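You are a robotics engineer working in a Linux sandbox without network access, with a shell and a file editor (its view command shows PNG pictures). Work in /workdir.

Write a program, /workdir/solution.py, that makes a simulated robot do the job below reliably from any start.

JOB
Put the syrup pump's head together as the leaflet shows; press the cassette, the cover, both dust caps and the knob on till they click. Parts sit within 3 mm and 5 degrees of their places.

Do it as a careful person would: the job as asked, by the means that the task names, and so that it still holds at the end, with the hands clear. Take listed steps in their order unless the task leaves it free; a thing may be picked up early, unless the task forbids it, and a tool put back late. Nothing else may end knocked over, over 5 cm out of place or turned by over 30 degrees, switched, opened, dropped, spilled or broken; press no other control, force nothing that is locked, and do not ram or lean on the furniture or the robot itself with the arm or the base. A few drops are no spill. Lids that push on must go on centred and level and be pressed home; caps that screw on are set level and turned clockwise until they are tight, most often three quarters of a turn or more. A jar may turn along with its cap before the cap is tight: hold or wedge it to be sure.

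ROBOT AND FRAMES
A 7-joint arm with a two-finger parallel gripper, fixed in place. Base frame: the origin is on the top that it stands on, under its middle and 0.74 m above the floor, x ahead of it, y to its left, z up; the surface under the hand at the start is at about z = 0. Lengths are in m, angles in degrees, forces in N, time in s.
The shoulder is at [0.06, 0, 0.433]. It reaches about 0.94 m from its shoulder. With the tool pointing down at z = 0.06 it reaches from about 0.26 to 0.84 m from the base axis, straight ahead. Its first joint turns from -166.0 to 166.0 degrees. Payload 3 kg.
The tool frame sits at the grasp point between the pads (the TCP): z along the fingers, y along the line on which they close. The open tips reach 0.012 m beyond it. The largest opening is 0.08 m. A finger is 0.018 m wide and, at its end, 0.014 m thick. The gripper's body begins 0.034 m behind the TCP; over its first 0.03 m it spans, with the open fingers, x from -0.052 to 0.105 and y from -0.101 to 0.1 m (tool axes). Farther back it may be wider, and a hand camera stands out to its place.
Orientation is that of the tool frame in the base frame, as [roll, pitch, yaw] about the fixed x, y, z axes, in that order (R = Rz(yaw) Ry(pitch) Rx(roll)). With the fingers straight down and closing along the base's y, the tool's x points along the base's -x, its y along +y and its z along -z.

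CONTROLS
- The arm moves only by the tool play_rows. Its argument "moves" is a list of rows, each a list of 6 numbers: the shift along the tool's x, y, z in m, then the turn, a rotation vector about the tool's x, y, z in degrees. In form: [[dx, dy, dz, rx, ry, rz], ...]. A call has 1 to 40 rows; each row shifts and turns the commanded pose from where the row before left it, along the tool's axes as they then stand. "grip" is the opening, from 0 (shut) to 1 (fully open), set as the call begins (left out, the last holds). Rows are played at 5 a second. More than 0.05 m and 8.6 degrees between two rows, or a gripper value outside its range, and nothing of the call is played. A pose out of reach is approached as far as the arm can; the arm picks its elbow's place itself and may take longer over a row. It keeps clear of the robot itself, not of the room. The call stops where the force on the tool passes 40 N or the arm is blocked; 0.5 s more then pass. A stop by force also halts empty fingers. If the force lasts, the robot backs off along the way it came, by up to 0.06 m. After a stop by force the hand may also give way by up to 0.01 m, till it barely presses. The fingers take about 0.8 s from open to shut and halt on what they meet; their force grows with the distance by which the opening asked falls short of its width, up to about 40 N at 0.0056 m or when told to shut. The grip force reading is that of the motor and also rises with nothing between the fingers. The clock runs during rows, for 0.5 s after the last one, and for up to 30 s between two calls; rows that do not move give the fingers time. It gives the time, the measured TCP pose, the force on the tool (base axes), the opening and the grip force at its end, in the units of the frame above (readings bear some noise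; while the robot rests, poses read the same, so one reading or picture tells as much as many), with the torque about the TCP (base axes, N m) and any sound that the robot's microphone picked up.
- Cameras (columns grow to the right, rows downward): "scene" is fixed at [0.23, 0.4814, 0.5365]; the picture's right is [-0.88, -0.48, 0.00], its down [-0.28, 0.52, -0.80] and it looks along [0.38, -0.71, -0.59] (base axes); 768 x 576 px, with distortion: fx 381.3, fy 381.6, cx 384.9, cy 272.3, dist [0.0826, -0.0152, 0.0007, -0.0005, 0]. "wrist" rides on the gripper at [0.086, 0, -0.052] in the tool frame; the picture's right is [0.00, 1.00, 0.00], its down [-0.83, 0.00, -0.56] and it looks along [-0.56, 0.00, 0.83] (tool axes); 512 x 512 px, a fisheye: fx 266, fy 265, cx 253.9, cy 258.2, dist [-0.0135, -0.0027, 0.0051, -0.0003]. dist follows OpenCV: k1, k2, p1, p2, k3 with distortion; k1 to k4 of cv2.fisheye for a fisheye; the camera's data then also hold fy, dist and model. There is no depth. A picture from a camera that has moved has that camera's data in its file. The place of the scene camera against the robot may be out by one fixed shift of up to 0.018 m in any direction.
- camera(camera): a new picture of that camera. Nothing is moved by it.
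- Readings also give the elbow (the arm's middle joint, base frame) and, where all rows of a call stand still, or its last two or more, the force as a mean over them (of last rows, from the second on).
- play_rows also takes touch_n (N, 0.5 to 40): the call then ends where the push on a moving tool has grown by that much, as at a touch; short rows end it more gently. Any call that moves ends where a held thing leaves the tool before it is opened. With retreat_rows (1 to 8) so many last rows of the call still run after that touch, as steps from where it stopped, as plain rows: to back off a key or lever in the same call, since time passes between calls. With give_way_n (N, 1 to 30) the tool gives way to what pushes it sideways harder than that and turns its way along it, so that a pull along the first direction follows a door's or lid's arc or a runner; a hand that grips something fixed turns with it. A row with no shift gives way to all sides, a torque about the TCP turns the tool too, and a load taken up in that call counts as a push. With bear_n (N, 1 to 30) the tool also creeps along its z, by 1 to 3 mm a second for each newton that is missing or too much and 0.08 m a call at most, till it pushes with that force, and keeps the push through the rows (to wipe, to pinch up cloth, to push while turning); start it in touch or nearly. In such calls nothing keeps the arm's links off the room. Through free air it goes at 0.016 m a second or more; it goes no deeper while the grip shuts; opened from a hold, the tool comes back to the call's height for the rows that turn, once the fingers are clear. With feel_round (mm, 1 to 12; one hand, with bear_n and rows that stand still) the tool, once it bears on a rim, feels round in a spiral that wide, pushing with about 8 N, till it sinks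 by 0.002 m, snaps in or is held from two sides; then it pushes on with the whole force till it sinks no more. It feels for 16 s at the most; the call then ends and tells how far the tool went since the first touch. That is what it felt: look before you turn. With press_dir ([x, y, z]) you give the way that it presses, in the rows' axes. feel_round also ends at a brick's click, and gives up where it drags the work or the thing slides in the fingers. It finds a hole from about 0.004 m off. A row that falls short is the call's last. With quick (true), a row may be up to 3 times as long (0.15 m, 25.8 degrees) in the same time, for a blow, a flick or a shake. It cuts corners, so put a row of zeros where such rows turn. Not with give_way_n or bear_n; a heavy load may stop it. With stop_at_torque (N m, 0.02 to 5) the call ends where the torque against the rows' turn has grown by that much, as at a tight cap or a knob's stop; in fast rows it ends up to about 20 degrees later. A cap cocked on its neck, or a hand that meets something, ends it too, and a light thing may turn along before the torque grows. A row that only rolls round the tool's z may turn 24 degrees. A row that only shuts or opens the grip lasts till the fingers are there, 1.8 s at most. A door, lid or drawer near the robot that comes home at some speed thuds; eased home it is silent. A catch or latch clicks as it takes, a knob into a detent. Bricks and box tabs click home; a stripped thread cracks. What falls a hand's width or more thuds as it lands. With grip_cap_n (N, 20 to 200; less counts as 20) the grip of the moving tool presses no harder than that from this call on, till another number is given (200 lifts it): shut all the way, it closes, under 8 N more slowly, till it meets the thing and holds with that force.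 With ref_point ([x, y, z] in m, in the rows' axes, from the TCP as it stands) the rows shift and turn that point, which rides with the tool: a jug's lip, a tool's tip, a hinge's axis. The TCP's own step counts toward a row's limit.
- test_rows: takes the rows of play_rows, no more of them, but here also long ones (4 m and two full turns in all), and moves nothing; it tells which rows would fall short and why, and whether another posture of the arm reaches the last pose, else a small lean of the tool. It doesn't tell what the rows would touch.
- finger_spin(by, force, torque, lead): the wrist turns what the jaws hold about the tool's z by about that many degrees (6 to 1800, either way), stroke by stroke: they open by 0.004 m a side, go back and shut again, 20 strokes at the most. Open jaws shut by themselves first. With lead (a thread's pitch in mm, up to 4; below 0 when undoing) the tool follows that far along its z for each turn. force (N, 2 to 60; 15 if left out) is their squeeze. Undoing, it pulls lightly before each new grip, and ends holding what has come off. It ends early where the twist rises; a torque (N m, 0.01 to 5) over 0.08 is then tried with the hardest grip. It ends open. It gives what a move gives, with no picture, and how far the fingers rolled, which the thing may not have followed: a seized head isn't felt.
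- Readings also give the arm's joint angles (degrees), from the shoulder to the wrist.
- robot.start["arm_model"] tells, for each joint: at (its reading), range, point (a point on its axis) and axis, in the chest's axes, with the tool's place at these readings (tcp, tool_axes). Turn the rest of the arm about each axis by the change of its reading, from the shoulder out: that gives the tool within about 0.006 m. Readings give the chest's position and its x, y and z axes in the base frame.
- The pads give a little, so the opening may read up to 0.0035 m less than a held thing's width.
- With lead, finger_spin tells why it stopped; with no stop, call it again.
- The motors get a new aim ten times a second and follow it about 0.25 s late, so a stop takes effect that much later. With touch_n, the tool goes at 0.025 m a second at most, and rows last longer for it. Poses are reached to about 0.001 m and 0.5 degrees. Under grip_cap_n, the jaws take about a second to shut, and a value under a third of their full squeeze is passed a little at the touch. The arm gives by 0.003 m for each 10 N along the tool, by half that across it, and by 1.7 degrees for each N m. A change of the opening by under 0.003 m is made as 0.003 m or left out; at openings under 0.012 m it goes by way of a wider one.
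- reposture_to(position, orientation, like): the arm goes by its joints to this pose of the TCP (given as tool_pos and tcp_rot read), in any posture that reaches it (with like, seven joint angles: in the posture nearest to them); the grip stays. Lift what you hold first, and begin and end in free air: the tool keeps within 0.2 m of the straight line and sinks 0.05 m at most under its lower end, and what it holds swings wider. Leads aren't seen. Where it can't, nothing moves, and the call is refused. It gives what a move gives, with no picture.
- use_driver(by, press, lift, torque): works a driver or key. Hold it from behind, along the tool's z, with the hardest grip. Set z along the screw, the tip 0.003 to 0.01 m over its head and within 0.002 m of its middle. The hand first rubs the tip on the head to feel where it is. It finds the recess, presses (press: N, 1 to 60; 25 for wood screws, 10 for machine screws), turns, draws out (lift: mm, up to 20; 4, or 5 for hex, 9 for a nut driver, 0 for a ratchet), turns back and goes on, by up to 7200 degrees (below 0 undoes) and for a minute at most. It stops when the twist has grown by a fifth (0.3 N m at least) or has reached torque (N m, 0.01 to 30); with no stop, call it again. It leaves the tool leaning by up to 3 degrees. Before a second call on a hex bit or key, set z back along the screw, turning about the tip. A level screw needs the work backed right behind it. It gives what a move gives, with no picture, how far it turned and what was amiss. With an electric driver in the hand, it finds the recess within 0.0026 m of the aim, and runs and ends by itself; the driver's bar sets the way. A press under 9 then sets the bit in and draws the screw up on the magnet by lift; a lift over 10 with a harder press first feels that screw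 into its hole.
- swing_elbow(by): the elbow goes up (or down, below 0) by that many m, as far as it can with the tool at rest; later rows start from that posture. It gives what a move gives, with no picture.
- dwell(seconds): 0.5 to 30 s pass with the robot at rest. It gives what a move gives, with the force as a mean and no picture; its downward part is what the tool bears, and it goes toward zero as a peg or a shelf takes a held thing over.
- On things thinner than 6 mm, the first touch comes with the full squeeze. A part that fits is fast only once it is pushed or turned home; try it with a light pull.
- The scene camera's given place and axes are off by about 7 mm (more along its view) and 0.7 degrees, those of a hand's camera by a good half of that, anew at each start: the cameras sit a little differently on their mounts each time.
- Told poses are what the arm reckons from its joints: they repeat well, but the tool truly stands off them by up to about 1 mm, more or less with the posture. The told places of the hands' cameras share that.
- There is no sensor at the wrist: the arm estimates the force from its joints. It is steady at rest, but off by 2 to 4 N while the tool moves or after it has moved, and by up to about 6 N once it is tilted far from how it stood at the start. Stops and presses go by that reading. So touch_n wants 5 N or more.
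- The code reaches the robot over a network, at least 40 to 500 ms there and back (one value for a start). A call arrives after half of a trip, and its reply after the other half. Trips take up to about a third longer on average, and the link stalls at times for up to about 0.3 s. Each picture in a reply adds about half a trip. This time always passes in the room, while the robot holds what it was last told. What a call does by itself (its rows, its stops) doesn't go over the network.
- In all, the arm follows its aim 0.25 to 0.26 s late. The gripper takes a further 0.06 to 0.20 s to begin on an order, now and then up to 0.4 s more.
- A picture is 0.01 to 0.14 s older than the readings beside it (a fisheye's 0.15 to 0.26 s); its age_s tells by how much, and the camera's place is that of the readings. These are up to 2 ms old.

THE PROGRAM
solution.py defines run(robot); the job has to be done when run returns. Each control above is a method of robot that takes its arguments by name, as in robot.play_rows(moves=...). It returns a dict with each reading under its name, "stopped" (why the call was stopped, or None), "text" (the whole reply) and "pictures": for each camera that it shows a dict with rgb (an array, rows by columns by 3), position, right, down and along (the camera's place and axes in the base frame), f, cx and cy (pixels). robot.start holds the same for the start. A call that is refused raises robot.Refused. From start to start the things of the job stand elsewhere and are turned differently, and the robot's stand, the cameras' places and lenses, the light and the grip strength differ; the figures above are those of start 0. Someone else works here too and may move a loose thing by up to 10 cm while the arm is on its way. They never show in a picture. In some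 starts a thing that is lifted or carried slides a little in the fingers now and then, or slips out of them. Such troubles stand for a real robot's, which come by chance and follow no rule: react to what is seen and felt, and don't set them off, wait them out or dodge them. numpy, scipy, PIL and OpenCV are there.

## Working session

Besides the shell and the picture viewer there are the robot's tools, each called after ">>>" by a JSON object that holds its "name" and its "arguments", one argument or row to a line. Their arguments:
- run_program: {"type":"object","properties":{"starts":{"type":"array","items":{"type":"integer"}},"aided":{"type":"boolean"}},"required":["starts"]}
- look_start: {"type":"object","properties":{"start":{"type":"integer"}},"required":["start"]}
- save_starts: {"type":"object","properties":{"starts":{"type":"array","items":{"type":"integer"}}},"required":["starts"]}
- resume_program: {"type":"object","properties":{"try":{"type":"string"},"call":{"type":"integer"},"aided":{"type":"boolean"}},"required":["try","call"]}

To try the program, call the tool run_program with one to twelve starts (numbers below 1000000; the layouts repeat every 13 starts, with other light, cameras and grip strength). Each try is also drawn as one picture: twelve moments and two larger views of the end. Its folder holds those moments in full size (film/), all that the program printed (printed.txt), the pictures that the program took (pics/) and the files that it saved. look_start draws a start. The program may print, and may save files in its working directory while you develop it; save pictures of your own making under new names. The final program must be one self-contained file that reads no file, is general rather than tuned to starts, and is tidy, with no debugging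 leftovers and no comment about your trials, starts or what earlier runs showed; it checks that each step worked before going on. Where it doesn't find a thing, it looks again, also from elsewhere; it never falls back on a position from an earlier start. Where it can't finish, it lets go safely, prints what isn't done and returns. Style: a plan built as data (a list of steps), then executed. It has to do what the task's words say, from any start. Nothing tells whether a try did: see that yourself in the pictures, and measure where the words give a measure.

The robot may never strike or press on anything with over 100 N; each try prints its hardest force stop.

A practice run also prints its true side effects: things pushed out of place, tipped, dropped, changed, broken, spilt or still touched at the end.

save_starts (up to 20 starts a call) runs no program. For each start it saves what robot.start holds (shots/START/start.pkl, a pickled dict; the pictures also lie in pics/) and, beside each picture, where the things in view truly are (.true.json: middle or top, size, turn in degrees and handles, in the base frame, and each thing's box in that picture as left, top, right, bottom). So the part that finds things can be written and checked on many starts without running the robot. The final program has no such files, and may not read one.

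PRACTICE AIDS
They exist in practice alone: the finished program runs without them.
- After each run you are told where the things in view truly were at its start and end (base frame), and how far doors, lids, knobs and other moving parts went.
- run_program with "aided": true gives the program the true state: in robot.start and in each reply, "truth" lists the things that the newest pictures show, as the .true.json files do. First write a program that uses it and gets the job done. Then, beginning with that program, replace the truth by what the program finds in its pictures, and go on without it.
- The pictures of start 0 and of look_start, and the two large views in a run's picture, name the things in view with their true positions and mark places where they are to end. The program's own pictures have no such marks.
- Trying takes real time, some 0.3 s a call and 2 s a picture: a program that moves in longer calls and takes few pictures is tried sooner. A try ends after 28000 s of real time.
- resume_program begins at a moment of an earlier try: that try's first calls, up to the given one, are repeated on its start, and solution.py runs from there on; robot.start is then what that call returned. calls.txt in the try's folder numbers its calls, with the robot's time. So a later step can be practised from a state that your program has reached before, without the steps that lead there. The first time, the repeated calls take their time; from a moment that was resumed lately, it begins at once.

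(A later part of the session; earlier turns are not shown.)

>>> {"name": "run_program", "arguments": {
  "starts": [116],
  "aided": true
}}

```text
start 116: the program ran to its end; ended at 1467 s after 236 calls; force stops 0; side effects: none; picture: runs/029_start116/film.png
truly, at the start (base frame, m): pump drive middle [0.453, -0.124, 0.063], turned 180.0 degrees; pump rotor middle [0.628, -0.125, 0.027], turned 180.0 degrees; pump roller middle [0.724, -0.015, 0.019], turned 90.0 degrees; pump roller middle [0.669, -0.015, 0.019], turned 90.0 degrees; pump roller middle [0.614, -0.015, 0.019], turned 90.0 degrees; pump roller middle [0.559, -0.014, 0.019], turned 90.0 degrees; star plate middle [0.723, -0.125, 0.021], turned 180.0 degrees; tube cassette middle [0.248, -0.125, 0.035], turned 180.0 degrees; clear pump cover middle [0.189, 0.013, 0.023], turned 90.0 degrees; red dust cap middle [0.279, 0.012, 0.019], turned 90.0 degrees; yellow dust cap middle [0.334, 0.012, 0.019], turned 90.0 degrees; speed knob middle [0.414, 0.011, 0.019], turned 90.0 degrees; dosing pump leaflet middle [0.239, -0.352, 0.133], turned 175.0 degrees; green parts board middle [0.453, -0.064, 0.01], turned 180.0 degrees; three line pump unit middle [0.43, -0.595, 0.03], turned 0.0 degrees
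truly, at the end (base frame, m): pump drive middle [0.453, -0.124, 0.063], turned 180.0 degrees; pump rotor middle [0.709, -0.158, 0.036], turned 121.0 degrees; pump roller middle [0.724, -0.015, 0.019], turned 90.0 degrees; pump roller middle [0.669, -0.015, 0.019], turned 90.0 degrees; pump roller middle [0.614, -0.015, 0.019], turned 90.0 degrees; pump roller middle [0.559, -0.014, 0.019], turned 90.0 degrees; star plate middle [0.724, -0.124, 0.021], turned -178.0 degrees; tube cassette middle [0.248, -0.125, 0.035], turned 180.0 degrees; clear pump cover middle [0.189, 0.013, 0.023], turned 90.0 degrees; red dust cap middle [0.279, 0.012, 0.019], turned 90.0 degrees; yellow dust cap middle [0.334, 0.012, 0.019], turned 90.0 degrees; speed knob middle [0.414, 0.011, 0.019], turned 90.0 degrees; green parts board middle [0.453, -0.064, 0.01], turned 180.0 degrees
DROP rotor f 0.41 at
rotor onto the shaft: the rotor slipped out of the fingers
rotor onto the shaft: no rotor is to be seen
rotor onto the shaft: no rotor is to be seen
rotor onto the shaft: no rotor is to be seen
rotor onto the shaft: no rotor is to be seen
rotor onto the shaft: no rotor is to be seen
rotor onto the shaft: no rotor is to be seen
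rotor onto the shaft: no rotor is to be seen
Stopped: gave up after 8 tries. Not done: rotor onto the shaft; first roller onto its pin; second roller onto its pin; third roller onto its pin; four
```

```bash
cd /workdir/dev; ls; wc -l v_*.py; cat order.txt; ls ../runs | tail -5
```

```text
base.py
brief.sh
build.py
cam.py
debug.py
ed.py
ev.py
h5.npy
h5b.npy
lib.py
mfit.py
old
order.txt
show.sh
slide.py
t.py
top.npy
v_arm.py
v_bench.py
v_core.py
v_fit.py
v_hand.py
v_job.py
v_parts.py
x_a.py
x_drop.py
x_reach.py
x_rep.py
x_tum.py
  222 v_arm.py
  240 v_bench.py
  311 v_core.py
  123 v_fit.py
  223 v_hand.py
  411 v_job.py
  190 v_parts.py
 1720 total
v_core v_fit v_parts v_arm v_bench v_hand v_job
028_start110
028_start112
028_start113
028_start5
029_start116
```

```bash
cd /workdir/dev; cat v_core.py v_fit.py
```

```text
"""Puts the syrup pump's head together in the leaflet's order.

The hand camera finds each part and its seat by laying outline models over its pictures. PLAN lists the
steps and Job carries them out. Lengths are in mm and angles in degrees; only the robot's calls use metres.
"""
import copy
import re
from contextlib import suppress
from dataclasses import dataclass
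from functools import cached_property, lru_cache, partial
from heapq import heappop, heappush
from itertools import islice, product

import cv2
import numpy as np
from scipy.optimize import least_squares
from scipy.spatial.transform import Rotation


class Setback(Exception):
    """Something went other than planned, and the step may be tried again."""


# ---------------------------------------------------------------- frames

UP = np.array([0.0, 0.0, 1.0])


def frame(pos=(0, 0, 0), turn=(0, 0, 0)):
    """A 4 x 4 pose from a place and a rotation vector."""
    pose = np.eye(4)
    pose[:3, :3] = cv2.Rodrigues(np.radians(np.array(turn, float)))[0]
    pose[:3, 3] = pos
    return pose


def flat(x=0.0, y=0.0, z=0.0, yaw=0.0):
    return frame((x, y, z), (0, 0, yaw))


def inv(pose):
    return np.linalg.inv(pose)


def apply(pose, points):
    return np.asarray(points, float) @ pose[:3, :3].T + pose[:3, 3]


def shifted(pose, shift):
    return frame(shift) @ pose


def raised(pose, height):
    return shifted(pose, height * UP)


def turned(pose, turn):
    """The pose turned about its own origin, by a rotation vector in the base's axes."""
    return frame(pose[:3, 3], turn) @ frame(-pose[:3, 3]) @ pose


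def turn_of(pose):
    return Rotation.from_matrix(pose[:3, :3]).as_rotvec(degrees=True)


def yaw_of(pose):
    return np.degrees(np.arctan2(pose[1, 0] - pose[0, 1], pose[0, 0] + pose[1, 1]))


def tilt_of(pose):
    return np.degrees(np.arccos(np.clip(pose[2, 2], -1, 1)))


def toward(angle):
    return np.array([np.cos(np.radians(angle)), np.sin(np.radians(angle)), 0.0])


def wrap(angle, period=360.0):
    return (angle + period / 2) % period - period / 2


def norm(vector):
    return float(np.linalg.norm(vector))


def apart(a, b):
    """The level distance between two poses."""
    return norm(a[:2, 3] - b[:2, 3])


def mix(a, b, share):
    return a + share * (b - a)


def square_of_shifts(half, step):
    line = np.arange(-round(half / step), round(half / step) + 1) * step
    x, y = np.meshgrid(line, line)
    return np.c_[x.ravel(), y.ravel(), np.zeros(x.size)]


def disc_of_shifts(radius, step):
    shifts = square_of_shifts(radius, step)
    return shifts[np.linalg.norm(shifts, axis=1) <= radius + step / 2]


# ---------------------------------------------------------------- pictures

PLAIN, GREEN, RED, YELLOW, BLUE = range(5)


class View:
    """One picture with its lens; `told` is the camera's pose as the robot gives it."""

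    def __init__(self, picture):
        self.rgb = np.asarray(picture["rgb"])
        self.image = cv2.GaussianBlur(self.rgb.astype(np.float32), (0, 0), 0.6)
        self.focal = np.array([picture["f"], picture.get("fy", picture["f"])])
        self.centre = np.array([picture["cx"], picture["cy"]])
        self.dist = np.array(picture.get("dist", np.zeros(5)), float)
        self.fisheye = picture.get("model") == "fisheye"
        u, _, vt = np.linalg.svd(np.column_stack([picture[k] for k in ("right", "down", "along")]))
        self.told = frame(1000 * np.array(picture["position"]))
        self.told[:3, :3] = u @ vt
        self.pose, self.tool, self.occluders, self.contrasts = self.told, None, [], {}

    @property
    def eye(self):
        return self.pose[:3, 3]

    @cached_property
    def colours(self):
        r, g, b = np.moveaxis(np.log(self.image + 8), 2, 0)
        red, blue = r - g, b - g
        tests = [red > 0.45, (blue < -0.45) & (red > -0.08), (blue > 0.1) & (blue - red > 0.28), red + blue < -0.26]
        return np.select(tests, [RED, YELLOW, BLUE, GREEN], PLAIN)

    def contrast(self, blur):
        """The colour gradients' tensor (xx, xy, yy) per pixel, relative to the local brightness."""
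        blur = max(0.8, round(2.5 * blur) / 2.5)
        if blur not in self.contrasts:
            soft = cv2.GaussianBlur(self.image, (0, 0), blur)
            level = 8 * (cv2.blur(soft.mean(2), (7, 7)) + 40)[..., None] * 1.3 / np.hypot(blur, 1)
            gx, gy = cv2.Sobel(soft, cv2.CV_32F, 1, 0) / level, cv2.Sobel(soft, cv2.CV_32F, 0, 1) / level
            self.contrasts[blur] = np.dstack([(gx * gx).sum(2), (gx * gy).sum(2), (gy * gy).sum(2)])
        return self.contrasts[blur]

    def lens(self, points):
        """Pixels of points that are given in the camera's own axes."""
        xy, z, k = points[..., :2], points[..., 2:], self.dist
        r = np.maximum(np.linalg.norm(xy, axis=-1, keepdims=True), 1e-9)
        if self.fisheye:
            t = np.arctan2(r, z)
            s = t * t
            bent = t * (1 + s * (k[0] + s * (k[1] + s * (k[2] + s * k[3]))))
        else:
            t = np.minimum(r / np.maximum(z, 1e-6), 2.0)
            s = t * t
            bent = t * (1 + s * (k[0] + s * (k[1] + s * k[4])))
        return self.centre + self.focal * xy * bent / r

    def project(self, points):
        return self.lens(apply(inv(self.pose), points))

    def inside(self, pixels):
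        height, width = self.rgb.shape[:2]
        u, v = pixels[..., 0], pixels[..., 1]
        ok = (u > 4) & (u < width - 5) & (v > 4) & (v < height - 5)
        if self.fisheye:
            ok &= np.linalg.norm((pixels - self.centre) / self.focal, axis=-1) < 1.03
        return ok

    def sees(self, points, others=()):
        """Which points are in the picture, and behind neither the hand nor one of the (shape, pose) given."""
        seen = self.inside(self.project(points))
        for shape, pose in (*self.occluders, *others):
            back = inv(pose)
            seen &= ~shape.hides(apply(back, points), apply(back, self.eye), 0.8)
        return seen

    def sample(self, pixels, image):
        pixels = pixels.astype(np.float32)
        return cv2.remap(image, pixels[..., 0], pixels[..., 1], cv2.INTER_LINEAR, borderMode=cv2.BORDER_REPLICATE)

    def colour_at(self, points):
        """The colour class that the picture shows at each point; -1 outside it."""
        pixels = self.project(points)
        inside = self.inside(pixels)
        u, v = np.moveaxis(np.rint(pixels * inside[..., None]).astype(int), -1, 0)
        return np.where(inside, self.colours[v, u], -1)


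# ---------------------------------------------------------------- outline models

class Shape:
    """The edges and colours that a thing shows in a picture, and the solids that it is made of."""

    def __init__(self, spacing=1.0, shows=1.0):
        self.spacing, self.shows = spacing, shows
        self.points, self.tangents, self.strokes = np.zeros((0, 3)), np.zeros((0, 3)), np.zeros(0)
        self.spots, self.tints = np.zeros((0, 3)), np.zeros(0, int)
        self.flanks, self.cylinders, self.boxes = [], [], []

    def edge(self, points, tangents, stroke=0.0):
        """A step in colour, or the middle of a dark stroke that wide."""
        self.points = np.vstack([self.points, points])
        self.tangents = np.vstack([self.tangents, np.broadcast_to(tangents, points.shape)])
        self.strokes = np.r_[self.strokes, np.full(len(points), stroke)]
        return self

    def ring(self, x, y, z, radius, start=0, end=360, count=None):
        count = count or max(8, int(np.radians(end - start) * radius / self.spacing))
        a = np.radians(start + (end - start) * (np.arange(count) + 0.5) / count)
        c, s = np.cos(a), np.sin(a)
        return self.edge(np.c_[x + radius * c, y + radius * s, np.full(count, z)], np.c_[-s, c, 0 * c])

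    def oval(self, x, y, half_x, half_y, stroke):
        a = np.linspace(0, 2 * np.pi, int(2.5 * (half_x + half_y) / self.spacing), endpoint=False)
        c, s = np.cos(a), np.sin(a)
        return self.edge(np.c_[x + half_x * c, y + half_y * s, 0 * c], np.c_[-s * half_x / half_y, c, 0 * c], stroke)

    def line(self, a, b, stroke=0.0):
        a, b = np.array(a, float), np.array(b, float)
        count = max(3, int(norm(b - a) / self.spacing))
        along = 0.08 + 0.84 * (np.arange(count)[:, None] + 0.5) / count
        return self.edge(a + along * (b - a), (b - a) / norm(b - a), stroke)

    def rectangle(self, x0, x1, y0, y1, z):
        corners = [(x0, y0, z), (x1, y0, z), (x1, y1, z), (x0, y1, z)]
        for i in range(4):
            self.line(corners[i - 1], corners[i])
        return self

    def flank(self, x, y, radius, z0, z1):
        """The two side outlines of an upright cylinder."""
        self.flanks.append((x, y, radius, z0, z1))
        return self

    def tint(self, colour, x, y, z, radius, count=4):
        """Spots on a circle that have this colour."""
        spots = [np.array([x, y, z]) + radius * toward(360 * k / count) for k in range(count)]
        self.spots, self.tints = np.vstack([self.spots, spots]), np.r_[self.tints, [colour] * count]
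        return self

    def cylinder(self, x, y, radius, z0, z1):
        self.cylinders.append((x, y, radius, z0, z1))
        return self

    def box(self, x0, x1, y0, y1, z0, z1):
        self.boxes.append((np.array([x0, y0, z0], float), np.array([x1, y1, z1], float)))
        return self

    def carrying(self, riders):
        """This shape together with round things, each given as (shape, place), that sit on it."""
        whole = copy.deepcopy(self)
        for shape, (dx, dy, dz) in riders:
            whole.edge(shape.points + (dx, dy, dz), shape.tangents)
            whole.flanks += [(x + dx, y + dy, r, z0 + dz, z1 + dz) for x, y, r, z0, z1 in shape.flanks]
            whole.cylinders += [(x + dx, y + dy, r, z0 + dz, z1 + dz) for x, y, r, z0, z1 in shape.cylinders]
        return whole

    @cached_property
    def hull(self):
        """Points on the solids' end faces, close enough for no finger to pass between them."""
        points = []
        for x, y, radius, *ends in self.cylinders:
            for r in np.arange(radius, 0, -9):
                angles = np.linspace(0, 360, 6 + int(r), endpoint=False)
                points += [np.array([x, y, z]) + r * toward(a) for a in angles for z in ends]
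        for near, far in self.boxes:
            xs, ys = (np.linspace(a, b, 2 + int((b - a) / 10)) for a, b in zip(near[:2], far[:2]))
            points += [(x, y, z) for x in xs for y in ys for z in (near[2], far[2])]
        return np.array(points)

    def hides(self, points, eye, margin=0.0):
        """Which of the points lie behind a solid, seen from the eye (all in the shape's frame)."""
        ray = eye - points
        ray = np.where(np.abs(ray) < 1e-9, 1e-9, ray)
        hidden = np.zeros(len(points), bool)
        for x, y, radius, z0, z1 in self.cylinders:
            t0, t1 = (z0 - margin - points[:, 2]) / ray[:, 2], (z1 + margin - points[:, 2]) / ray[:, 2]
            low, high = np.maximum(np.minimum(t0, t1), 0), np.minimum(np.maximum(t0, t1), 1)
            off = points[:, :2] - (x, y)
            t = np.clip(-(off * ray[:, :2]).sum(1) / (ray[:, :2] ** 2).sum(1), low, high)
            hidden |= (low < high) & (np.linalg.norm(off + t[:, None] * ray[:, :2], axis=1) < radius + margin)
        for near, far in self.boxes:
            t0, t1 = (near - margin - points) / ray, (far + margin - points) / ray
            hidden |= np.maximum(np.minimum(t0, t1).max(1), 0) < np.minimum(np.maximum(t0, t1).min(1), 1)
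        return hidden

    def lowest(self, pose):
        return apply(pose, self.hull)[:, 2].min()

    def strikes(self, pose, points, margin):
        """Whether the shape, let down from above to this pose, would come that near to one of the points."""
        back = inv(pose)
        return bool(self.hides(apply(back, points), apply(back, pose[:3, 3] - 1e6 * UP), margin).any())

    def outline(self, eye):
        """Points, tangents and stroke widths of the edges that face the eye."""
        points, tangents, strokes = [self.points], [self.tangents], [self.strokes]
        for x, y, radius, z0, z1 in self.flanks:
            heights = np.linspace(z0, z1, max(3, round((z1 - z0) / self.spacing)))[:, None] * UP
            away = eye[:2] - (x, y)
            spread = np.arccos(min(1.0, radius / max(norm(away), 1e-6)))
            for angle in np.degrees(np.arctan2(away[1], away[0]) + np.array([-spread, spread])):
                points.append(heights + (x, y, 0) + radius * toward(angle))
                tangents.append(np.tile(UP, (len(heights), 1)))
                strokes.append(np.zeros(len(heights)))
        points = np.vstack(points)
        seen = ~self.hides(points, eye, -0.25)
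        return points[seen], np.vstack(tangents)[seen], np.concatenate(strokes)[seen]


# ---------------------------------------------------------------- laying models over pictures

def visible_edges(view, shape, pose, others=()):
    """The shape's edges in this view: points in its own frame, their pixels, pixel normals and stroke widths."""
    points, tangents, strokes = shape.outline(apply(inv(pose), view.eye))
    world = apply(pose, points)
    pixels, scale = view.project(world), view.focal[0] / np.linalg.norm(world - view.eye, axis=1)
    along = view.project(apply(pose, points + 0.2 * tangents)) - pixels
    length = np.linalg.norm(along, axis=1)
    seen = view.sees(world, others) & (length > 0.03 * scale)
    normals = along[:, ::-1] * (1, -1) / np.maximum(length, 1e-9)[:, None]
    return points[seen], pixels[seen], normals[seen], (strokes * scale)[seen]


def match(view, shape, pose, others, reach):
    """Pairs the shape's visible edge points with the picture's nearest edges.

    Gives the points, the pixels found, the normals, how clear each edge is, and which lie in a white glare.
    """
    points, pixels, normals, strokes = visible_edges(view, shape, pose, others)
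    if not len(points):
        return points, pixels, normals, np.zeros(0), np.zeros(0, bool)
    steps, stride = np.arange(-reach - 2, reach + 2.01, 0.5), normals * np.maximum(strokes / 2.2, 1)[:, None]
    across = pixels[:, None] + steps[None, :, None] * stride[:, None]
    side = (normals[:, ::-1] * (1, -1))[:, None]
    profile = sum(view.sample(across + k * side, view.image) for k in (-1, 0, 1)) / 3
    level = profile.mean((1, 2))[:, None] + 40
    slope = np.linalg.norm(profile[:, 4:-2] - profile[:, 2:-4], axis=2) / level
    dip = (profile[:, 6:] + profile[:, :-6] - 2 * profile[:, 3:-3]).mean(2) / level
    strength, steps = np.where(strokes[:, None] > 0, dip, slope), steps[4:-4]
    before, peak, after = strength[:, :-2], strength[:, 1:-1], strength[:, 2:]
    merit = np.where((peak >= before) & (peak > after), peak, 0) * np.exp(-(steps / reach) ** 2)
    best = np.arange(len(points)), merit.argmax(1)
    before, peak, after = before[best], peak[best], after[best]
    offsets = steps[best[1]] + 0.25 * (before - after) / np.minimum(before - 2 * peak + after, -1e-9)
    clear = np.clip((peak - 0.015) / 0.06, 0, 1) * (merit[best] > 0)
    glare = (profile.mean((1, 2)) > 243) & (clear < 0.5)
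    return points, pixels + np.where(clear > 0, offsets, 0)[:, None] * stride, normals, clear, glare


def misfit(view, camera, pose, pairs):
    points, found, normals = pairs[:3]
    return ((view.lens(apply(inv(camera) @ pose, points)) - found) * normals).sum(1)


def solve(residuals, clear, start, spread, scale):
    """Robust Gauss-Newton on pixel residuals; `spread` is each unknown's prior doubt, 0 to keep it fixed."""
    x, free = start.copy(), np.flatnonzero(spread)
    for _ in range(3):
        r = residuals(x)
        slopes = np.column_stack([(residuals(x + 0.01 * np.eye(len(x))[i]) - r) / 0.01 for i in free])
        weight = clear / (1 + (r / scale) ** 2) ** 2
        prior = 1 / spread[free] ** 2
        x[free] -= np.linalg.solve(slopes.T @ (weight[:, None] * slopes) + np.diag(prior),
                                   slopes.T @ (weight * r) + prior * x[free])
    return x


def agreement(view, shape, pose, others=()):
    """The share of the shape's visible edges that the picture shows just there; those in a glare hardly count."""
    pairs = match(view, shape, pose, others, 2)
    if len(pairs[0]) < 12:
        return 0.0
    shown = np.minimum(2 * pairs[3], 1) * (np.abs(misfit(view, view.pose, pose, pairs)) < 0.9)
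    return float(np.average(shown, weights=np.where(pairs[4], 0.35, 1))) / shape.shows


def fit(views, shape, guess, spread, others=(), pivot=None):
    """Refines a pose on the pictures' edges. `spread` is the doubt in shift and turn, about itself or a pivot."""
    x, spread = np.zeros(6), np.array(spread, float)
    pivot = frame(guess[:3, 3]) if pivot is None else pivot

    def pose_at(x):
        return pivot @ frame(x[:3], x[3:]) @ inv(pivot) @ guess

    def residuals(x):
        return np.concatenate([misfit(v, v.pose, pose_at(x), p) for v, p in zip(views, pairs)])

    for reach in (4, 3, 2, 2):
        pairs = [match(view, shape, pose_at(x), others, reach) for view in views]
        clear = np.concatenate([p[3] for p in pairs])
        if len(clear) < 12:
            return guess
        x = solve(residuals, clear, x, spread, 0.45 * reach)
    return pose_at(x)


def search(view, shape, guess, shifts, grain, yaws=(0,), others=(), tinted=False):
    """Tries the guess at every shift and yaw; gives the score and the pose that lie best on the picture's edges."""
    best = (0.0, guess)
    blur = 0.6 * grain * view.focal[0] / norm(guess[:3, 3] - view.eye)
    for yaw in yaws:
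        pose, tried = turned(guess, yaw * UP), shifts
        if tinted:
            colours = view.colour_at(apply(pose, shape.spots)[None] + shifts[:, None])
            right, glare = colours == shape.tints, colours == PLAIN
            tried = shifts[((right | glare).mean(1) > 0.7) & (right.mean(1) >= 0.25)]
            if not len(tried):
                continue
        points, _, normals, _ = visible_edges(view, shape, pose, others)
        if len(points) < 20:
            continue
        pick = np.linspace(0, len(points) - 1, min(len(points), 70)).astype(int)
        nx, ny = normals[pick].T
        pixels = view.project(apply(pose, points[pick])[None] + tried[:, None])
        xx, xy, yy = np.moveaxis(view.sample(pixels, view.contrast(blur)), 2, 0)
        across = np.sqrt(np.maximum(xx * nx * nx + 2 * xy * nx * ny + yy * ny * ny, 0))
        along = np.sqrt(np.maximum(xx * ny * ny - 2 * xy * nx * ny + yy * nx * nx, 0))
        score = (np.maximum(across - along, 0) / (across + 0.025)).mean(1)
        if score.max() > best[0]:
            best = (float(score.max()), shifted(pose, tried[score.argmax()]))
    return best


def home_in(view, shape, guess, radius, yaw, rise, others=()):
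    """The pose within that radius, yaw and rise of the guess that suits the picture best."""
    for grain in ((radius / 7, radius / 35) if radius > 4 else (radius / 5,)):
        guess = search(view, shape, guess, disc_of_shifts(radius, grain), grain,
                       np.unique(np.linspace(-yaw, yaw, 7)), others)[1]
        radius, yaw = grain, yaw / 4
    return fit([view], shape, guess, (3, 3, rise, 0, 0, 3 if yaw else 0), others)
```

```bash
cd /workdir/dev; cat v_parts.py v_bench.py
```

```text
# ---------------------------------------------------------------- the pump's parts

MAT_HALF, MAT_TOP = np.array([330.0, 150.0]), 10.0
DRIVE_HALF, DRIVE_MIDDLE, DRIVE_TOP = np.array([100.0, 70.0]), np.array([23.0, -11.5, 0.0]), 72.3
SPINDLE = (92.0, -48.0)
PIN = 14.14
CORNERS = ((1, 1), (-1, 1), (-1, -1), (1, -1))
PORT_X, PORT_Y = 31.0, -51.0


def drive_shape():
    """Its frame lies on the top at the shaft, x toward the display and y toward the back."""
    shape = Shape().rectangle(72.1, 112.2, 18.15, 40.05, 0).ring(0, 0, 0.2, 11.1)
    shape.oval(87.8, 29.3, 3.45, 5.7, 2.3).oval(103.65, 29.3, 3.45, 5.7, 2.3).oval(23.4, -69.9, 3.1, 3.2, 1.4)
    for angle in range(-45, 226, 30):
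        shape.line((*SPINDLE, 0) + 15.7 * toward(angle), (*SPINDLE, 0) + 18.3 * toward(angle), 0.8)
    for x in (-36.2, -32.2, -25.8, 29.2, 34.2, 39):
        shape.line((x, -73, 0), (x, -67.5, 0), 1.5)
    shape.line((37, -67, 0), (42, -67, 0), 1.4).line((-30.3, -68.5, 0), (-27.1, -71.5, 0), 1.5)
    shape.cylinder(-55, 0, 3, 0, 44).cylinder(55, 0, 4, 0, 44).cylinder(*SPINDLE, 3, 0, 12)
    return shape.box(-3.5, 3.5, -3.5, 3.5, 0, 30).box(-77, 123, -81.5, 58.5, MAT_TOP - DRIVE_TOP, -0.5)


def rotor_shape():
    shape = Shape().ring(0, 0, 4.3, 28, count=100).ring(0, 0, 0, 28, count=60)
    shape.rectangle(-3.7, 3.7, -3.7, 3.7, 34).flank(0, 0, 7.4, 14, 30)
    for sx, sy in CORNERS:
        shape.flank(sx * PIN, sy * PIN, 2.4, 16, 26).ring(sx * PIN, sy * PIN, 27, 2.45, count=20)
        shape.cylinder(sx * PIN, sy * PIN, 2.4, 4, 27).cylinder(sx * PIN, sy * PIN, 1.7, 27, 29)
    return shape.cylinder(0, 0, 7.4, 4, 33.8).cylinder(0, 0, 28, 0, 4.3).tint(BLUE, 0, 0, 4.3, 22, 8)


def roller_shape():
    shape = Shape(0.7).ring(0, 0, 18, 7.95).ring(0, 0, 18, 2.65).ring(0, 0, 1, 8).flank(0, 0, 7.9, 1, 17)
    return shape.cylinder(0, 0, 7.95, 1, 18).cylinder(0, 0, 7, 0, 1).tint(PLAIN, 0, 0, 18, 5.3)


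def star_shape():
    """The arm at +x +y is the pointed one."""
    shape = Shape(0.8).ring(0, 0, 4, 8.3).ring(PIN, PIN, 4, 7.5, 50, 135)
    shape.line((19.4, 8.8, 4), (23.2, 13.6, 4)).line((23.2, 14.2, 4), (19.2, 19.8, 4))
    for k, (sx, sy) in enumerate(CORNERS):
        if k:
            shape.ring(sx * PIN, sy * PIN, 4, 7.5, 90 * k - 45, 90 * k + 135)
        shape.line((sx * 3.7, sy * 14.3, 4), (sx * 8.8, sy * 19.4, 4))
        shape.line((sx * 14.3, sy * 3.7, 4), (sx * 19.4, sy * 8.8, 4))
        shape.ring(sx * PIN, sy * PIN, 4, 2.85).cylinder(sx * PIN, sy * PIN, 7.5, 0, 4)
    return shape.cylinder(0, 0, 14.5, 0, 4).tint(PLAIN, 0, 0, 4, 11.5, 8)


def cassette_shape():
    """Its frame lies under the middle between the ears; the red port is at -x."""
    shape = Shape(1.5).ring(0, 0, 38, 43.9, 0, 180).ring(0, 0, 38, 34, 0, 180)
    shape.line((-22, -60, 38), (22, -60, 38)).line((-30, -41, 38), (30, -41, 38))
    for side, bore, colour in ((-1, 3.05, RED), (1, 4.05, YELLOW)):
        shape.line((side * 43.9, -10, 38), (side * 43.9, -55, 38)).line((side * 34, 0, 38), (side * 34, -40, 38))
        shape.ring(side * 55, 0, 38, 8.7, -10 - 90 * side, 190 - 90 * side).ring(side * 55, 0, 38, bore, count=20)
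        shape.ring(side * PORT_X, PORT_Y, 38.4, 8.95, count=48).tint(colour, side * PORT_X, PORT_Y, 38.4, 6.3, 6)
        shape.cylinder(side * PORT_X, PORT_Y, 3.5, 38, 50).cylinder(side * 55, 0, 8.7, 0, 38)
        shape.box(side * 39 - 4.9, side * 39 + 4.9, -60, 0, 0, 38)
    for angle in range(6, 180, 12):
        shape.cylinder(*39 * toward(angle)[:2], 4.9, 0, 38)
    return shape.box(-43.9, 43.9, -60, -41, 0, 38).tint(PLAIN, 0, -50.5, 38, 6, 2)


def cover_shape():
    """Only its blue grip shows well."""
    shape = Shape(0.8).ring(0, 0, 26, 10.1).ring(0, 0, 14, 10.7).flank(0, 0, 10.7, 15, 25)
    shape.cylinder(0, 0, 10.1, 25, 26).cylinder(0, 0, 10.7, 14, 25).cylinder(0, 0, 42, 0, 9.6)
    return shape.tint(BLUE, 0, 0, 26, 6.5).tint(BLUE, 0, 0, 17, 6.5)


def cap_shape(colour):
    shape = Shape(0.7).ring(0, 0, 16, 7.2).ring(0, 0, 0, 7.2).flank(0, 0, 7.2, 1, 15)
    return shape.cylinder(0, 0, 7.2, 0, 16).tint(colour, 0, 0, 16, 3.5).tint(colour, 0, 0, 5, 2)


def knob_shape():
    """Its sides mirror the room, so only its top face counts."""
    shape = Shape(0.7).ring(0, 0, 18.3, 10.55).tint(PLAIN, 0, 0, 18.3, 6)
    return shape.cylinder(0, 0, 10.55, 0, 18.3).cylinder(0, 0, 12, 0, 3)


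def toppled_knob_shape():
    """On its side, with -x up, its ends mirror the mat and only part of its outline shows."""
    shape = Shape(0.7, shows=0.8).ring(0, 0, 18.3, 10.55).ring(0, 0, 0, 12).ring(0, 0, 2.8, 12).ring(0, 0, 0, 3.7)
    shape.flank(0, 0, 10.9, 4, 17).tint(PLAIN, -9, 0, 7, 2).tint(PLAIN, -9, 0, 14, 2)
    return shape.cylinder(0, 0, 10.55, 0, 18.3).cylinder(0, 0, 12, 0, 2.8)


def leaflet_room():
    """The room behind the mat, in the mat's frame, where the leaflet leans back on its stand."""
    shape = Shape()
    for k in range(6):
        shape.box(-60, 560, 186 + 17 * k, 195 + 17 * k, 0, 45 * k + 35)
    return shape


@dataclass(frozen=True, eq=False)
class Hold:
    """A way to take a part: the TCP's place on it, its width there, and the headings of the hand's camera.

    The fingers come down wider apart than that by `spare`.
    """
    point: tuple
    width: float
    headings: tuple = tuple(range(0, 360, 15))
    cost: float = 0.0
    spare: float = 10.0


@dataclass(frozen=True, eq=False)
class Kind:
    """A sort of part. After a turn by `period` it looks much the same; a round one has 0.

    One that can topple has a shape for that; a `blind` one has a hole in its underside only.
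    """
    name: str
    shape: Shape
    radius: float
    holds: tuple = ()
    period: float = 0.0
    keyed: bool = False
    stands_at: tuple = (0,)
    landmark: tuple = (0, 0, 0)
    toppled: Shape = None
    blind: bool = False

    @property
    def height(self):
        return self.shape.hull[:, 2].max()

    @property
    def grain(self):
        return max(1.1, self.radius / 22)

    def resting(self, tilt):
        """Its pose on a level surface, at this tilt."""
        pose = frame(turn=(0, tilt, 0))
        return raised(pose, -self.shape.lowest(pose))


SQUARE = (0, 90, 180, 270)
DRIVE = Kind("drive", drive_shape(), 120, period=360, landmark=(55, -15, 0))
ROTOR = Kind("rotor", rotor_shape(), 28, (Hold((0, 0, 28), 14.8, SQUARE),), period=90)
ROLLER = Kind("roller", roller_shape(), 8, (Hold((0, 0, 16), 15.7),), toppled=roller_shape())
STAR = Kind("star plate", star_shape(), 27, (Hold((0, 0, 11.5), 36, SQUARE),), period=90, keyed=True, stands_at=(9, 0))
CASSETTE = Kind("cassette", cassette_shape(), 60, (Hold((0, -50.5, 35), 19, (0, 180)),
                                                   Hold((-39, -24, 38), 10, (90, 270), cost=3),
                                                   Hold((39, -24, 38), 10, (90, 270), cost=3)),
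                period=360, keyed=True, landmark=(0, -25, 38))
COVER = Kind("cover", cover_shape(), 11, (Hold((0, 0, 26), 21.4),))
RED_CAP = Kind("red cap", cap_shape(RED), 7, (Hold((0, 0, 16), 14),), toppled=cap_shape(RED), blind=True)
YELLOW_CAP = Kind("yellow cap", cap_shape(YELLOW), 7, (Hold((0, 0, 16), 14),), toppled=cap_shape(YELLOW), blind=True)
KNOB = Kind("knob", knob_shape(), 12, (Hold((0, 0, 17), 22.5),), toppled=toppled_knob_shape(), blind=True)


# ---------------------------------------------------------------- the plan

@dataclass(frozen=True, eq=False)
class Step:
    """One part goes onto `base`, at `seat` in that one's frame, sliding on by `depth`.

    `facing` is the heading, in the same frame, from which the hand's camera sees the seat best.
    `press` is where the fingertips then push till the part clicks.
    """
    title: str
    kind: Kind
    base: Kind
    seat: tuple
    depth: float
    facing: float
    press: Hold = None


PLAN = [
    Step("rotor onto the shaft", ROTOR, DRIVE, (0, 0, 1.5), 28, 180),
    Step("first roller onto its pin", ROLLER, ROTOR, (PIN, PIN, 5), 24, 45),
    Step("second roller onto its pin", ROLLER, ROTOR, (-PIN, PIN, 5), 24, 135),
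    Step("third roller onto its pin", ROLLER, ROTOR, (-PIN, -PIN, 5), 24, 225),
    Step("fourth roller onto its pin", ROLLER, ROTOR, (PIN, -PIN, 5), 24, 315),
    Step("star plate over the pins", STAR, ROTOR, (0, 0, 23), 11, 180),
    Step("cassette onto the posts", CASSETTE, DRIVE, (0, 0, 0), 44, 180, Hold((0, 0, 38), 66, (90, 270))),
    Step("cover onto the cassette", COVER, CASSETTE, (0, 0, 31.7), 6.5, 270, Hold((0, 0, 26), 0)),
    Step("red cap onto the red port", RED_CAP, CASSETTE, (-PORT_X, PORT_Y, 38.4), 12, 225, Hold((0, 0, 17.2), 0)),
    Step("yellow cap onto the yellow port", YELLOW_CAP, CASSETTE, (PORT_X, PORT_Y, 38.4), 12, 315, Hold((0, 0, 17.2), 0)),
    Step("knob onto the spindle", KNOB, DRIVE, (*SPINDLE, 0.3), 12, 0, Hold((0, 0, 18.3), 0)),
]


# ---------------------------------------------------------------- what lies where

TILE = 30.0
SURE = 1.5      # a sighting of this quality needs no second look


@dataclass(eq=False)
class Part:
    kind: Kind
    pose: np.ndarray
    quality: float = 1.0

    @property
    def middle(self):
        return self.pose @ frame(self.kind.height / 2 * UP)

    @property
    def shape(self):
        return self.kind.toppled if self.tumbled else self.kind.shape

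    @property
    def tumbled(self):
        return tilt_of(self.pose) > 45

    @property
    def lying(self):
        return 45 < tilt_of(self.pose) < 135

    @property
    def course(self):
        """The compass angle of its axis."""
        return np.degrees(np.arctan2(self.pose[1, 2], self.pose[0, 2]))

    def gripped(self, tool):
        """Its pose once the fingers have shut on it: one that lies is turned square to them."""
        turn = wrap(heading_of(tool) - self.course, 90) * self.lying
        return turned(self.middle, turn * UP) @ inv(self.middle) @ self.pose

    def overlaps(self, other):
        return apart(self.middle, other.middle) < 0.8 * (min(self.kind.radius, 35) + min(other.kind.radius, 35))


def covered(part, tiles):
    return any(norm(tile[:2] - part.middle[:2, 3]) < 0.75 * TILE for tile in tiles)


def biggest_patch(mask, points):
    """The points of the mask's largest connected patch, and the middle, sizes and yaw of a rectangle round them."""
    count, labels, stats, _ = cv2.connectedComponentsWithStats(mask.astype(np.uint8))
    if count < 2:
        return None
    patch = points[labels == 1 + stats[1:, cv2.CC_STAT_AREA].argmax()]
    middle, sizes, yaw = cv2.minAreaRect(patch[:, :2].astype(np.float32))
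    return np.array(middle), np.array(sorted(sizes, reverse=True)), yaw + 90 * (sizes[0] < sizes[1])


def ground_grid(centre, half, step):
    points = square_of_shifts(half, step) + (*centre, MAT_TOP)
    return points.reshape(round(len(points) ** 0.5), -1, 3)


def find_mat(view, least):
    """The green mat's pose, if the view shows at least that share of its length and width."""
    points = ground_grid((300, 0), 900, 4)
    green = (view.colour_at(points) == GREEN).astype(np.uint8)
    patch = biggest_patch(cv2.morphologyEx(green, cv2.MORPH_OPEN, np.ones((3, 3))), points)
    if patch and np.all(patch[1] > 2 * least * MAT_HALF) and np.all(patch[1] < 2.5 * MAT_HALF):
        return flat(*patch[0], MAT_TOP, patch[2])
    return None


def find_case(view, mat):
    """The middle and the long axis of the drive's top: it is the largest thing on the mat."""
    points = ground_grid(mat[:2, 3], 400, 4)
    on_mat = np.all(np.abs(apply(inv(mat), points)[..., :2]) < MAT_HALF - 8, axis=2)
    solid = on_mat & view.sees(points.reshape(-1, 3)).reshape(on_mat.shape) & (view.colour_at(points) != GREEN)
    solid = cv2.morphologyEx(solid.astype(np.uint8), cv2.MORPH_CLOSE, np.ones((3, 3)))
    patch = biggest_patch(cv2.morphologyEx(solid, cv2.MORPH_OPEN, np.ones((13, 13))), points)
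    if patch is None:
        return None
    middle = mix(view.eye[:2], patch[0], (view.eye[2] - DRIVE_TOP) / (view.eye[2] - MAT_TOP))
    outline = Shape().rectangle(*np.outer(DRIVE_HALF, (-1, 1)).ravel(), -1)
    hits = [search(view, outline, flat(*middle, DRIVE_TOP, patch[2] + quarter), disc_of_shifts(60, 2.5), 2.5,
                   range(-8, 9, 2)) for quarter in (0, 90)]
    print('  case', [(round(s, 2), pz(p)) for s, p in hits])  #D
    score, case = max(hits, key=lambda hit: hit[0])
    return case if score > 0.2 else None


def read_drive(view, guesses, others=()):
    """The drive's pose by its print, near one of the guesses, and how well the picture agrees with it."""
    poses = [fit([view], DRIVE.shape, home_in(view, DRIVE.shape, raised(guess, rise), 20, 3, 2, others),
                 (5, 5, 5, 0.7, 0.7, 3), others) for guess in guesses for rise in (0, -4, 4, -8, 8)]
    return max(((pose, agreement(view, DRIVE.shape, pose, others)) for pose in poses), key=lambda hit: hit[1])


def right_way_up(view, part):
    """The part's pose, turned end over end if need be: a dark hole in the end that shows marks the underside."""
    both = (part.pose, part.middle @ frame(turn=(0, 180, 0)) @ inv(part.middle) @ part.pose)
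    if not part.kind.blind:
        return max(both, key=lambda pose: apply(pose, (0, 0, 1e4)) @ (0.1, 0, 1))
    shown, hidden = sorted(both, key=lambda pose: apply(inv(pose), view.eye)[2])
    rings = np.array([[radius * toward(angle) for angle in range(0, 360, 15)] for radius in (1, 2.5, 6)])
    *hole, rim = view.sample(view.project(apply(shown, rings)), view.image).sum(2)
    part.dark = np.percentile(hole, 25) / np.percentile(rim, 30)  #D
    print('  mouth', round(part.dark, 2), apply(inv(shown), view.eye))  #D
    return shown if np.percentile(hole, 25) < 0.87 * np.percentile(rim, 30) else hidden


class Bench:
    """The mat, the drive, the parts that are on it (by step, in their base's frame) and the loose ones.

    `duds` are sightings that a closer look didn't bear out; the kinds in `fallen` may lie any way up.
    """

    def __init__(self):
        self.mat = self.drive = None
        self.built, self.loose, self.duds, self.fallen = {}, [], [], set()
        self.leaflet = leaflet_room()

    def pose_of(self, kind):
        if kind is DRIVE:
            return self.drive
        return next(self.pose_of(step.base) @ seat for step, seat in self.built.items() if step.kind is kind)

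    def set_pose(self, kind, pose):
        if kind is DRIVE:
            self.drive = pose
        for step in self.built:
            if step.kind is kind:
                self.built[step] = inv(self.pose_of(step.base)) @ pose

    def seat(self, step):
        return self.pose_of(step.base) @ frame(step.seat)

    def assembly(self):
        return [(DRIVE.shape, self.drive)] + [(step.kind.shape, self.pose_of(step.base) @ seat)
                                              for step, seat in self.built.items()]

    def model_of(self, kind):
        """A built part's shape together with the round parts on it, and the rest of the assembly."""
        riders = [step for step in self.built if step.base is kind and not step.kind.period]
        merged = [kind.shape] + [step.kind.shape for step in riders]
        return (kind.shape.carrying([(step.kind.shape, step.seat) for step in riders]),
                [thing for thing in self.assembly() if thing[0] not in merged])

    def obstacles(self, but=None):
        """Points on all that the hand has to keep clear of."""
        things = [(part.kind.shape, part.pose) for part in self.loose if part is not but]
        if self.drive is None:
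            return np.zeros((0, 3))
        things += [(self.leaflet, self.mat), *self.assembly()]
        points = np.vstack([apply(pose, shape.hull) for shape, pose in things])
        return points[points[:, 2] > MAT_TOP + 2]

    def support(self, point):
        """The height of the surface under a point."""
        if np.all(np.abs(apply(inv(self.drive), point) - DRIVE_MIDDLE)[:2] < DRIVE_HALF):
            return DRIVE_TOP
        return MAT_TOP if np.all(np.abs(apply(inv(self.mat), point))[:2] < MAT_HALF) else 0.0

    def free_spots(self, radius):
        """Places on the mat for a part, those first that leave the hand most room."""
        spots = square_of_shifts(MAT_HALF[0], 20)
        spots = apply(self.mat, spots[np.all(np.abs(spots[:, :2]) < MAT_HALF - radius - 25, axis=1)])
        points = self.obstacles()
        room = np.linalg.norm(spots[:, None, :2] - points[:, :2], axis=2) - radius - np.minimum(points[:, 2], 75)
        ease = np.minimum(room.min(1), 35) - np.abs(np.linalg.norm(spots[:, :2], axis=1) - 560) / 8
        return spots[np.argsort(-ease)]

    def spot(self, view, kind, tiles, tilt):
        """What looks like a loose part of this kind, at this tilt, on these tiles."""
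        shape, period = kind.toppled if tilt else kind.shape, 360 if tilt == 90 else kind.period
        step = np.degrees(2 * kind.grain / kind.radius) if period else 0
        sectors = np.array_split(np.arange(0, period, step) if period else [0], 8 if tilt == 90 else 1)
        others, shifts, found = self.assembly(), square_of_shifts(TILE / 2, kind.grain), []
        guesses = [flat(*tile[:2], self.support(tile) + height, yaw_of(self.drive)) @ kind.resting(tilt)
                   for tile, height in product(tiles, kind.stands_at)]
        hits = [search(view, shape, guess, shifts, kind.grain, yaws, tinted=True)
                for guess, yaws in product(guesses, sectors)]
        hits += [search(view, shape, part.pose, square_of_shifts(3, kind.grain), kind.grain)
                 for part in self.known(kind) if covered(part, tiles) and abs(tilt_of(part.pose) - tilt) < 20]
        for score, guess in sorted(hits, key=lambda hit: -hit[0])[:10 + 4 * len(sectors)]:
            if score < 0.28:
                break
            pose = home_in(view, shape, guess, 1.5 * kind.grain, step / 2, 0.3, others)
            pose = self.right_way_round([view], kind, pose, others)
            whole = len(shape.outline(apply(inv(pose), view.eye))[0])
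            shown = len(visible_edges(view, shape, pose, others)[0]) / whole
            quality = agreement(view, shape, pose, others) * min(1.0, shown / 0.7)
            if quality > 0.65:
                doubted = sum(dud.kind is kind and dud.overlaps(Part(kind, pose)) for dud in self.duds)
                found.append(Part(kind, pose, quality + score - 0.2 * doubted))
                found[-1].dbg = (score, quality, shown)  #D
        return found

    def right_way_round(self, views, kind, pose, others):
        """Of the turns at which a part looks much the same, the one that the pictures favour, or else the drive's."""
        def merit(option):
            shown = np.mean([agreement(view, kind.shape, option, others) for view in views]) if kind.keyed else 0
            return shown + 0.012 * (abs(wrap(yaw_of(option) - yaw_of(self.drive))) < 45)

        return max((pose @ flat(yaw=yaw) for yaw in np.arange(0, 360, kind.period or 360)), key=merit)

    def update(self, view, kinds, around, radius, astray=False):
        """Puts what the view shows on the mat round a point in place of what was known there.

        With `astray` it also looks on the drive and beside the mat.
        """
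        tiles = disc_of_shifts(radius, TILE) + (*around[:2], 0)
        tiles[:, 2] = [self.support(tile) + 10 for tile in tiles]
        beyond = (np.abs(apply(inv(self.mat), tiles)[:, :2]) - MAT_HALF).max(1)
        wanted = beyond < 130 if astray else (beyond < 0) & (tiles[:, 2] < DRIVE_TOP)
        tiles = tiles[wanted & view.sees(tiles, self.assembly()[:1])]
        rests = [(kind, tilt) for kind, tilt in product(set(kinds), (0, 90, 180))
                 if not tilt or kind.toppled and kind in self.fallen]
        seen, found = [part for kind, tilt in rests for part in self.spot(view, kind, tiles, tilt)], []
        for part in sorted(seen, key=lambda part: -part.quality):
            top = raised(part.middle, part.kind.height / 2)[None, :3, 3]
            if not any(map(part.overlaps, found)) and view.sees(top, [(p.kind.shape, p.pose) for p in found])[0]:
                found.append(part)
        for part in self.loose:
            rim = part.middle[:3, 3] + disc_of_shifts(part.kind.radius, part.kind.radius)
            if not (covered(part, tiles) and view.sees(rim, self.assembly()).all() or any(map(part.overlaps, found))):
                found.append(part)
        self.loose = []
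        for part in sorted(found, key=lambda part: -part.quality):
            if part.quality > SURE or len(self.known(part.kind)) < kinds.count(part.kind):
                self.loose.append(part)

    def forget(self, part):
        """Drops a sighting that has proved wrong, and gives the setback for it."""
        self.loose = [other for other in self.loose if other is not part]
        self.duds.append(part)
        return Setback(f"the {part.kind.name} is not where it was")

    def known(self, kind):
        return [part for part in self.loose if part.kind is kind]
```

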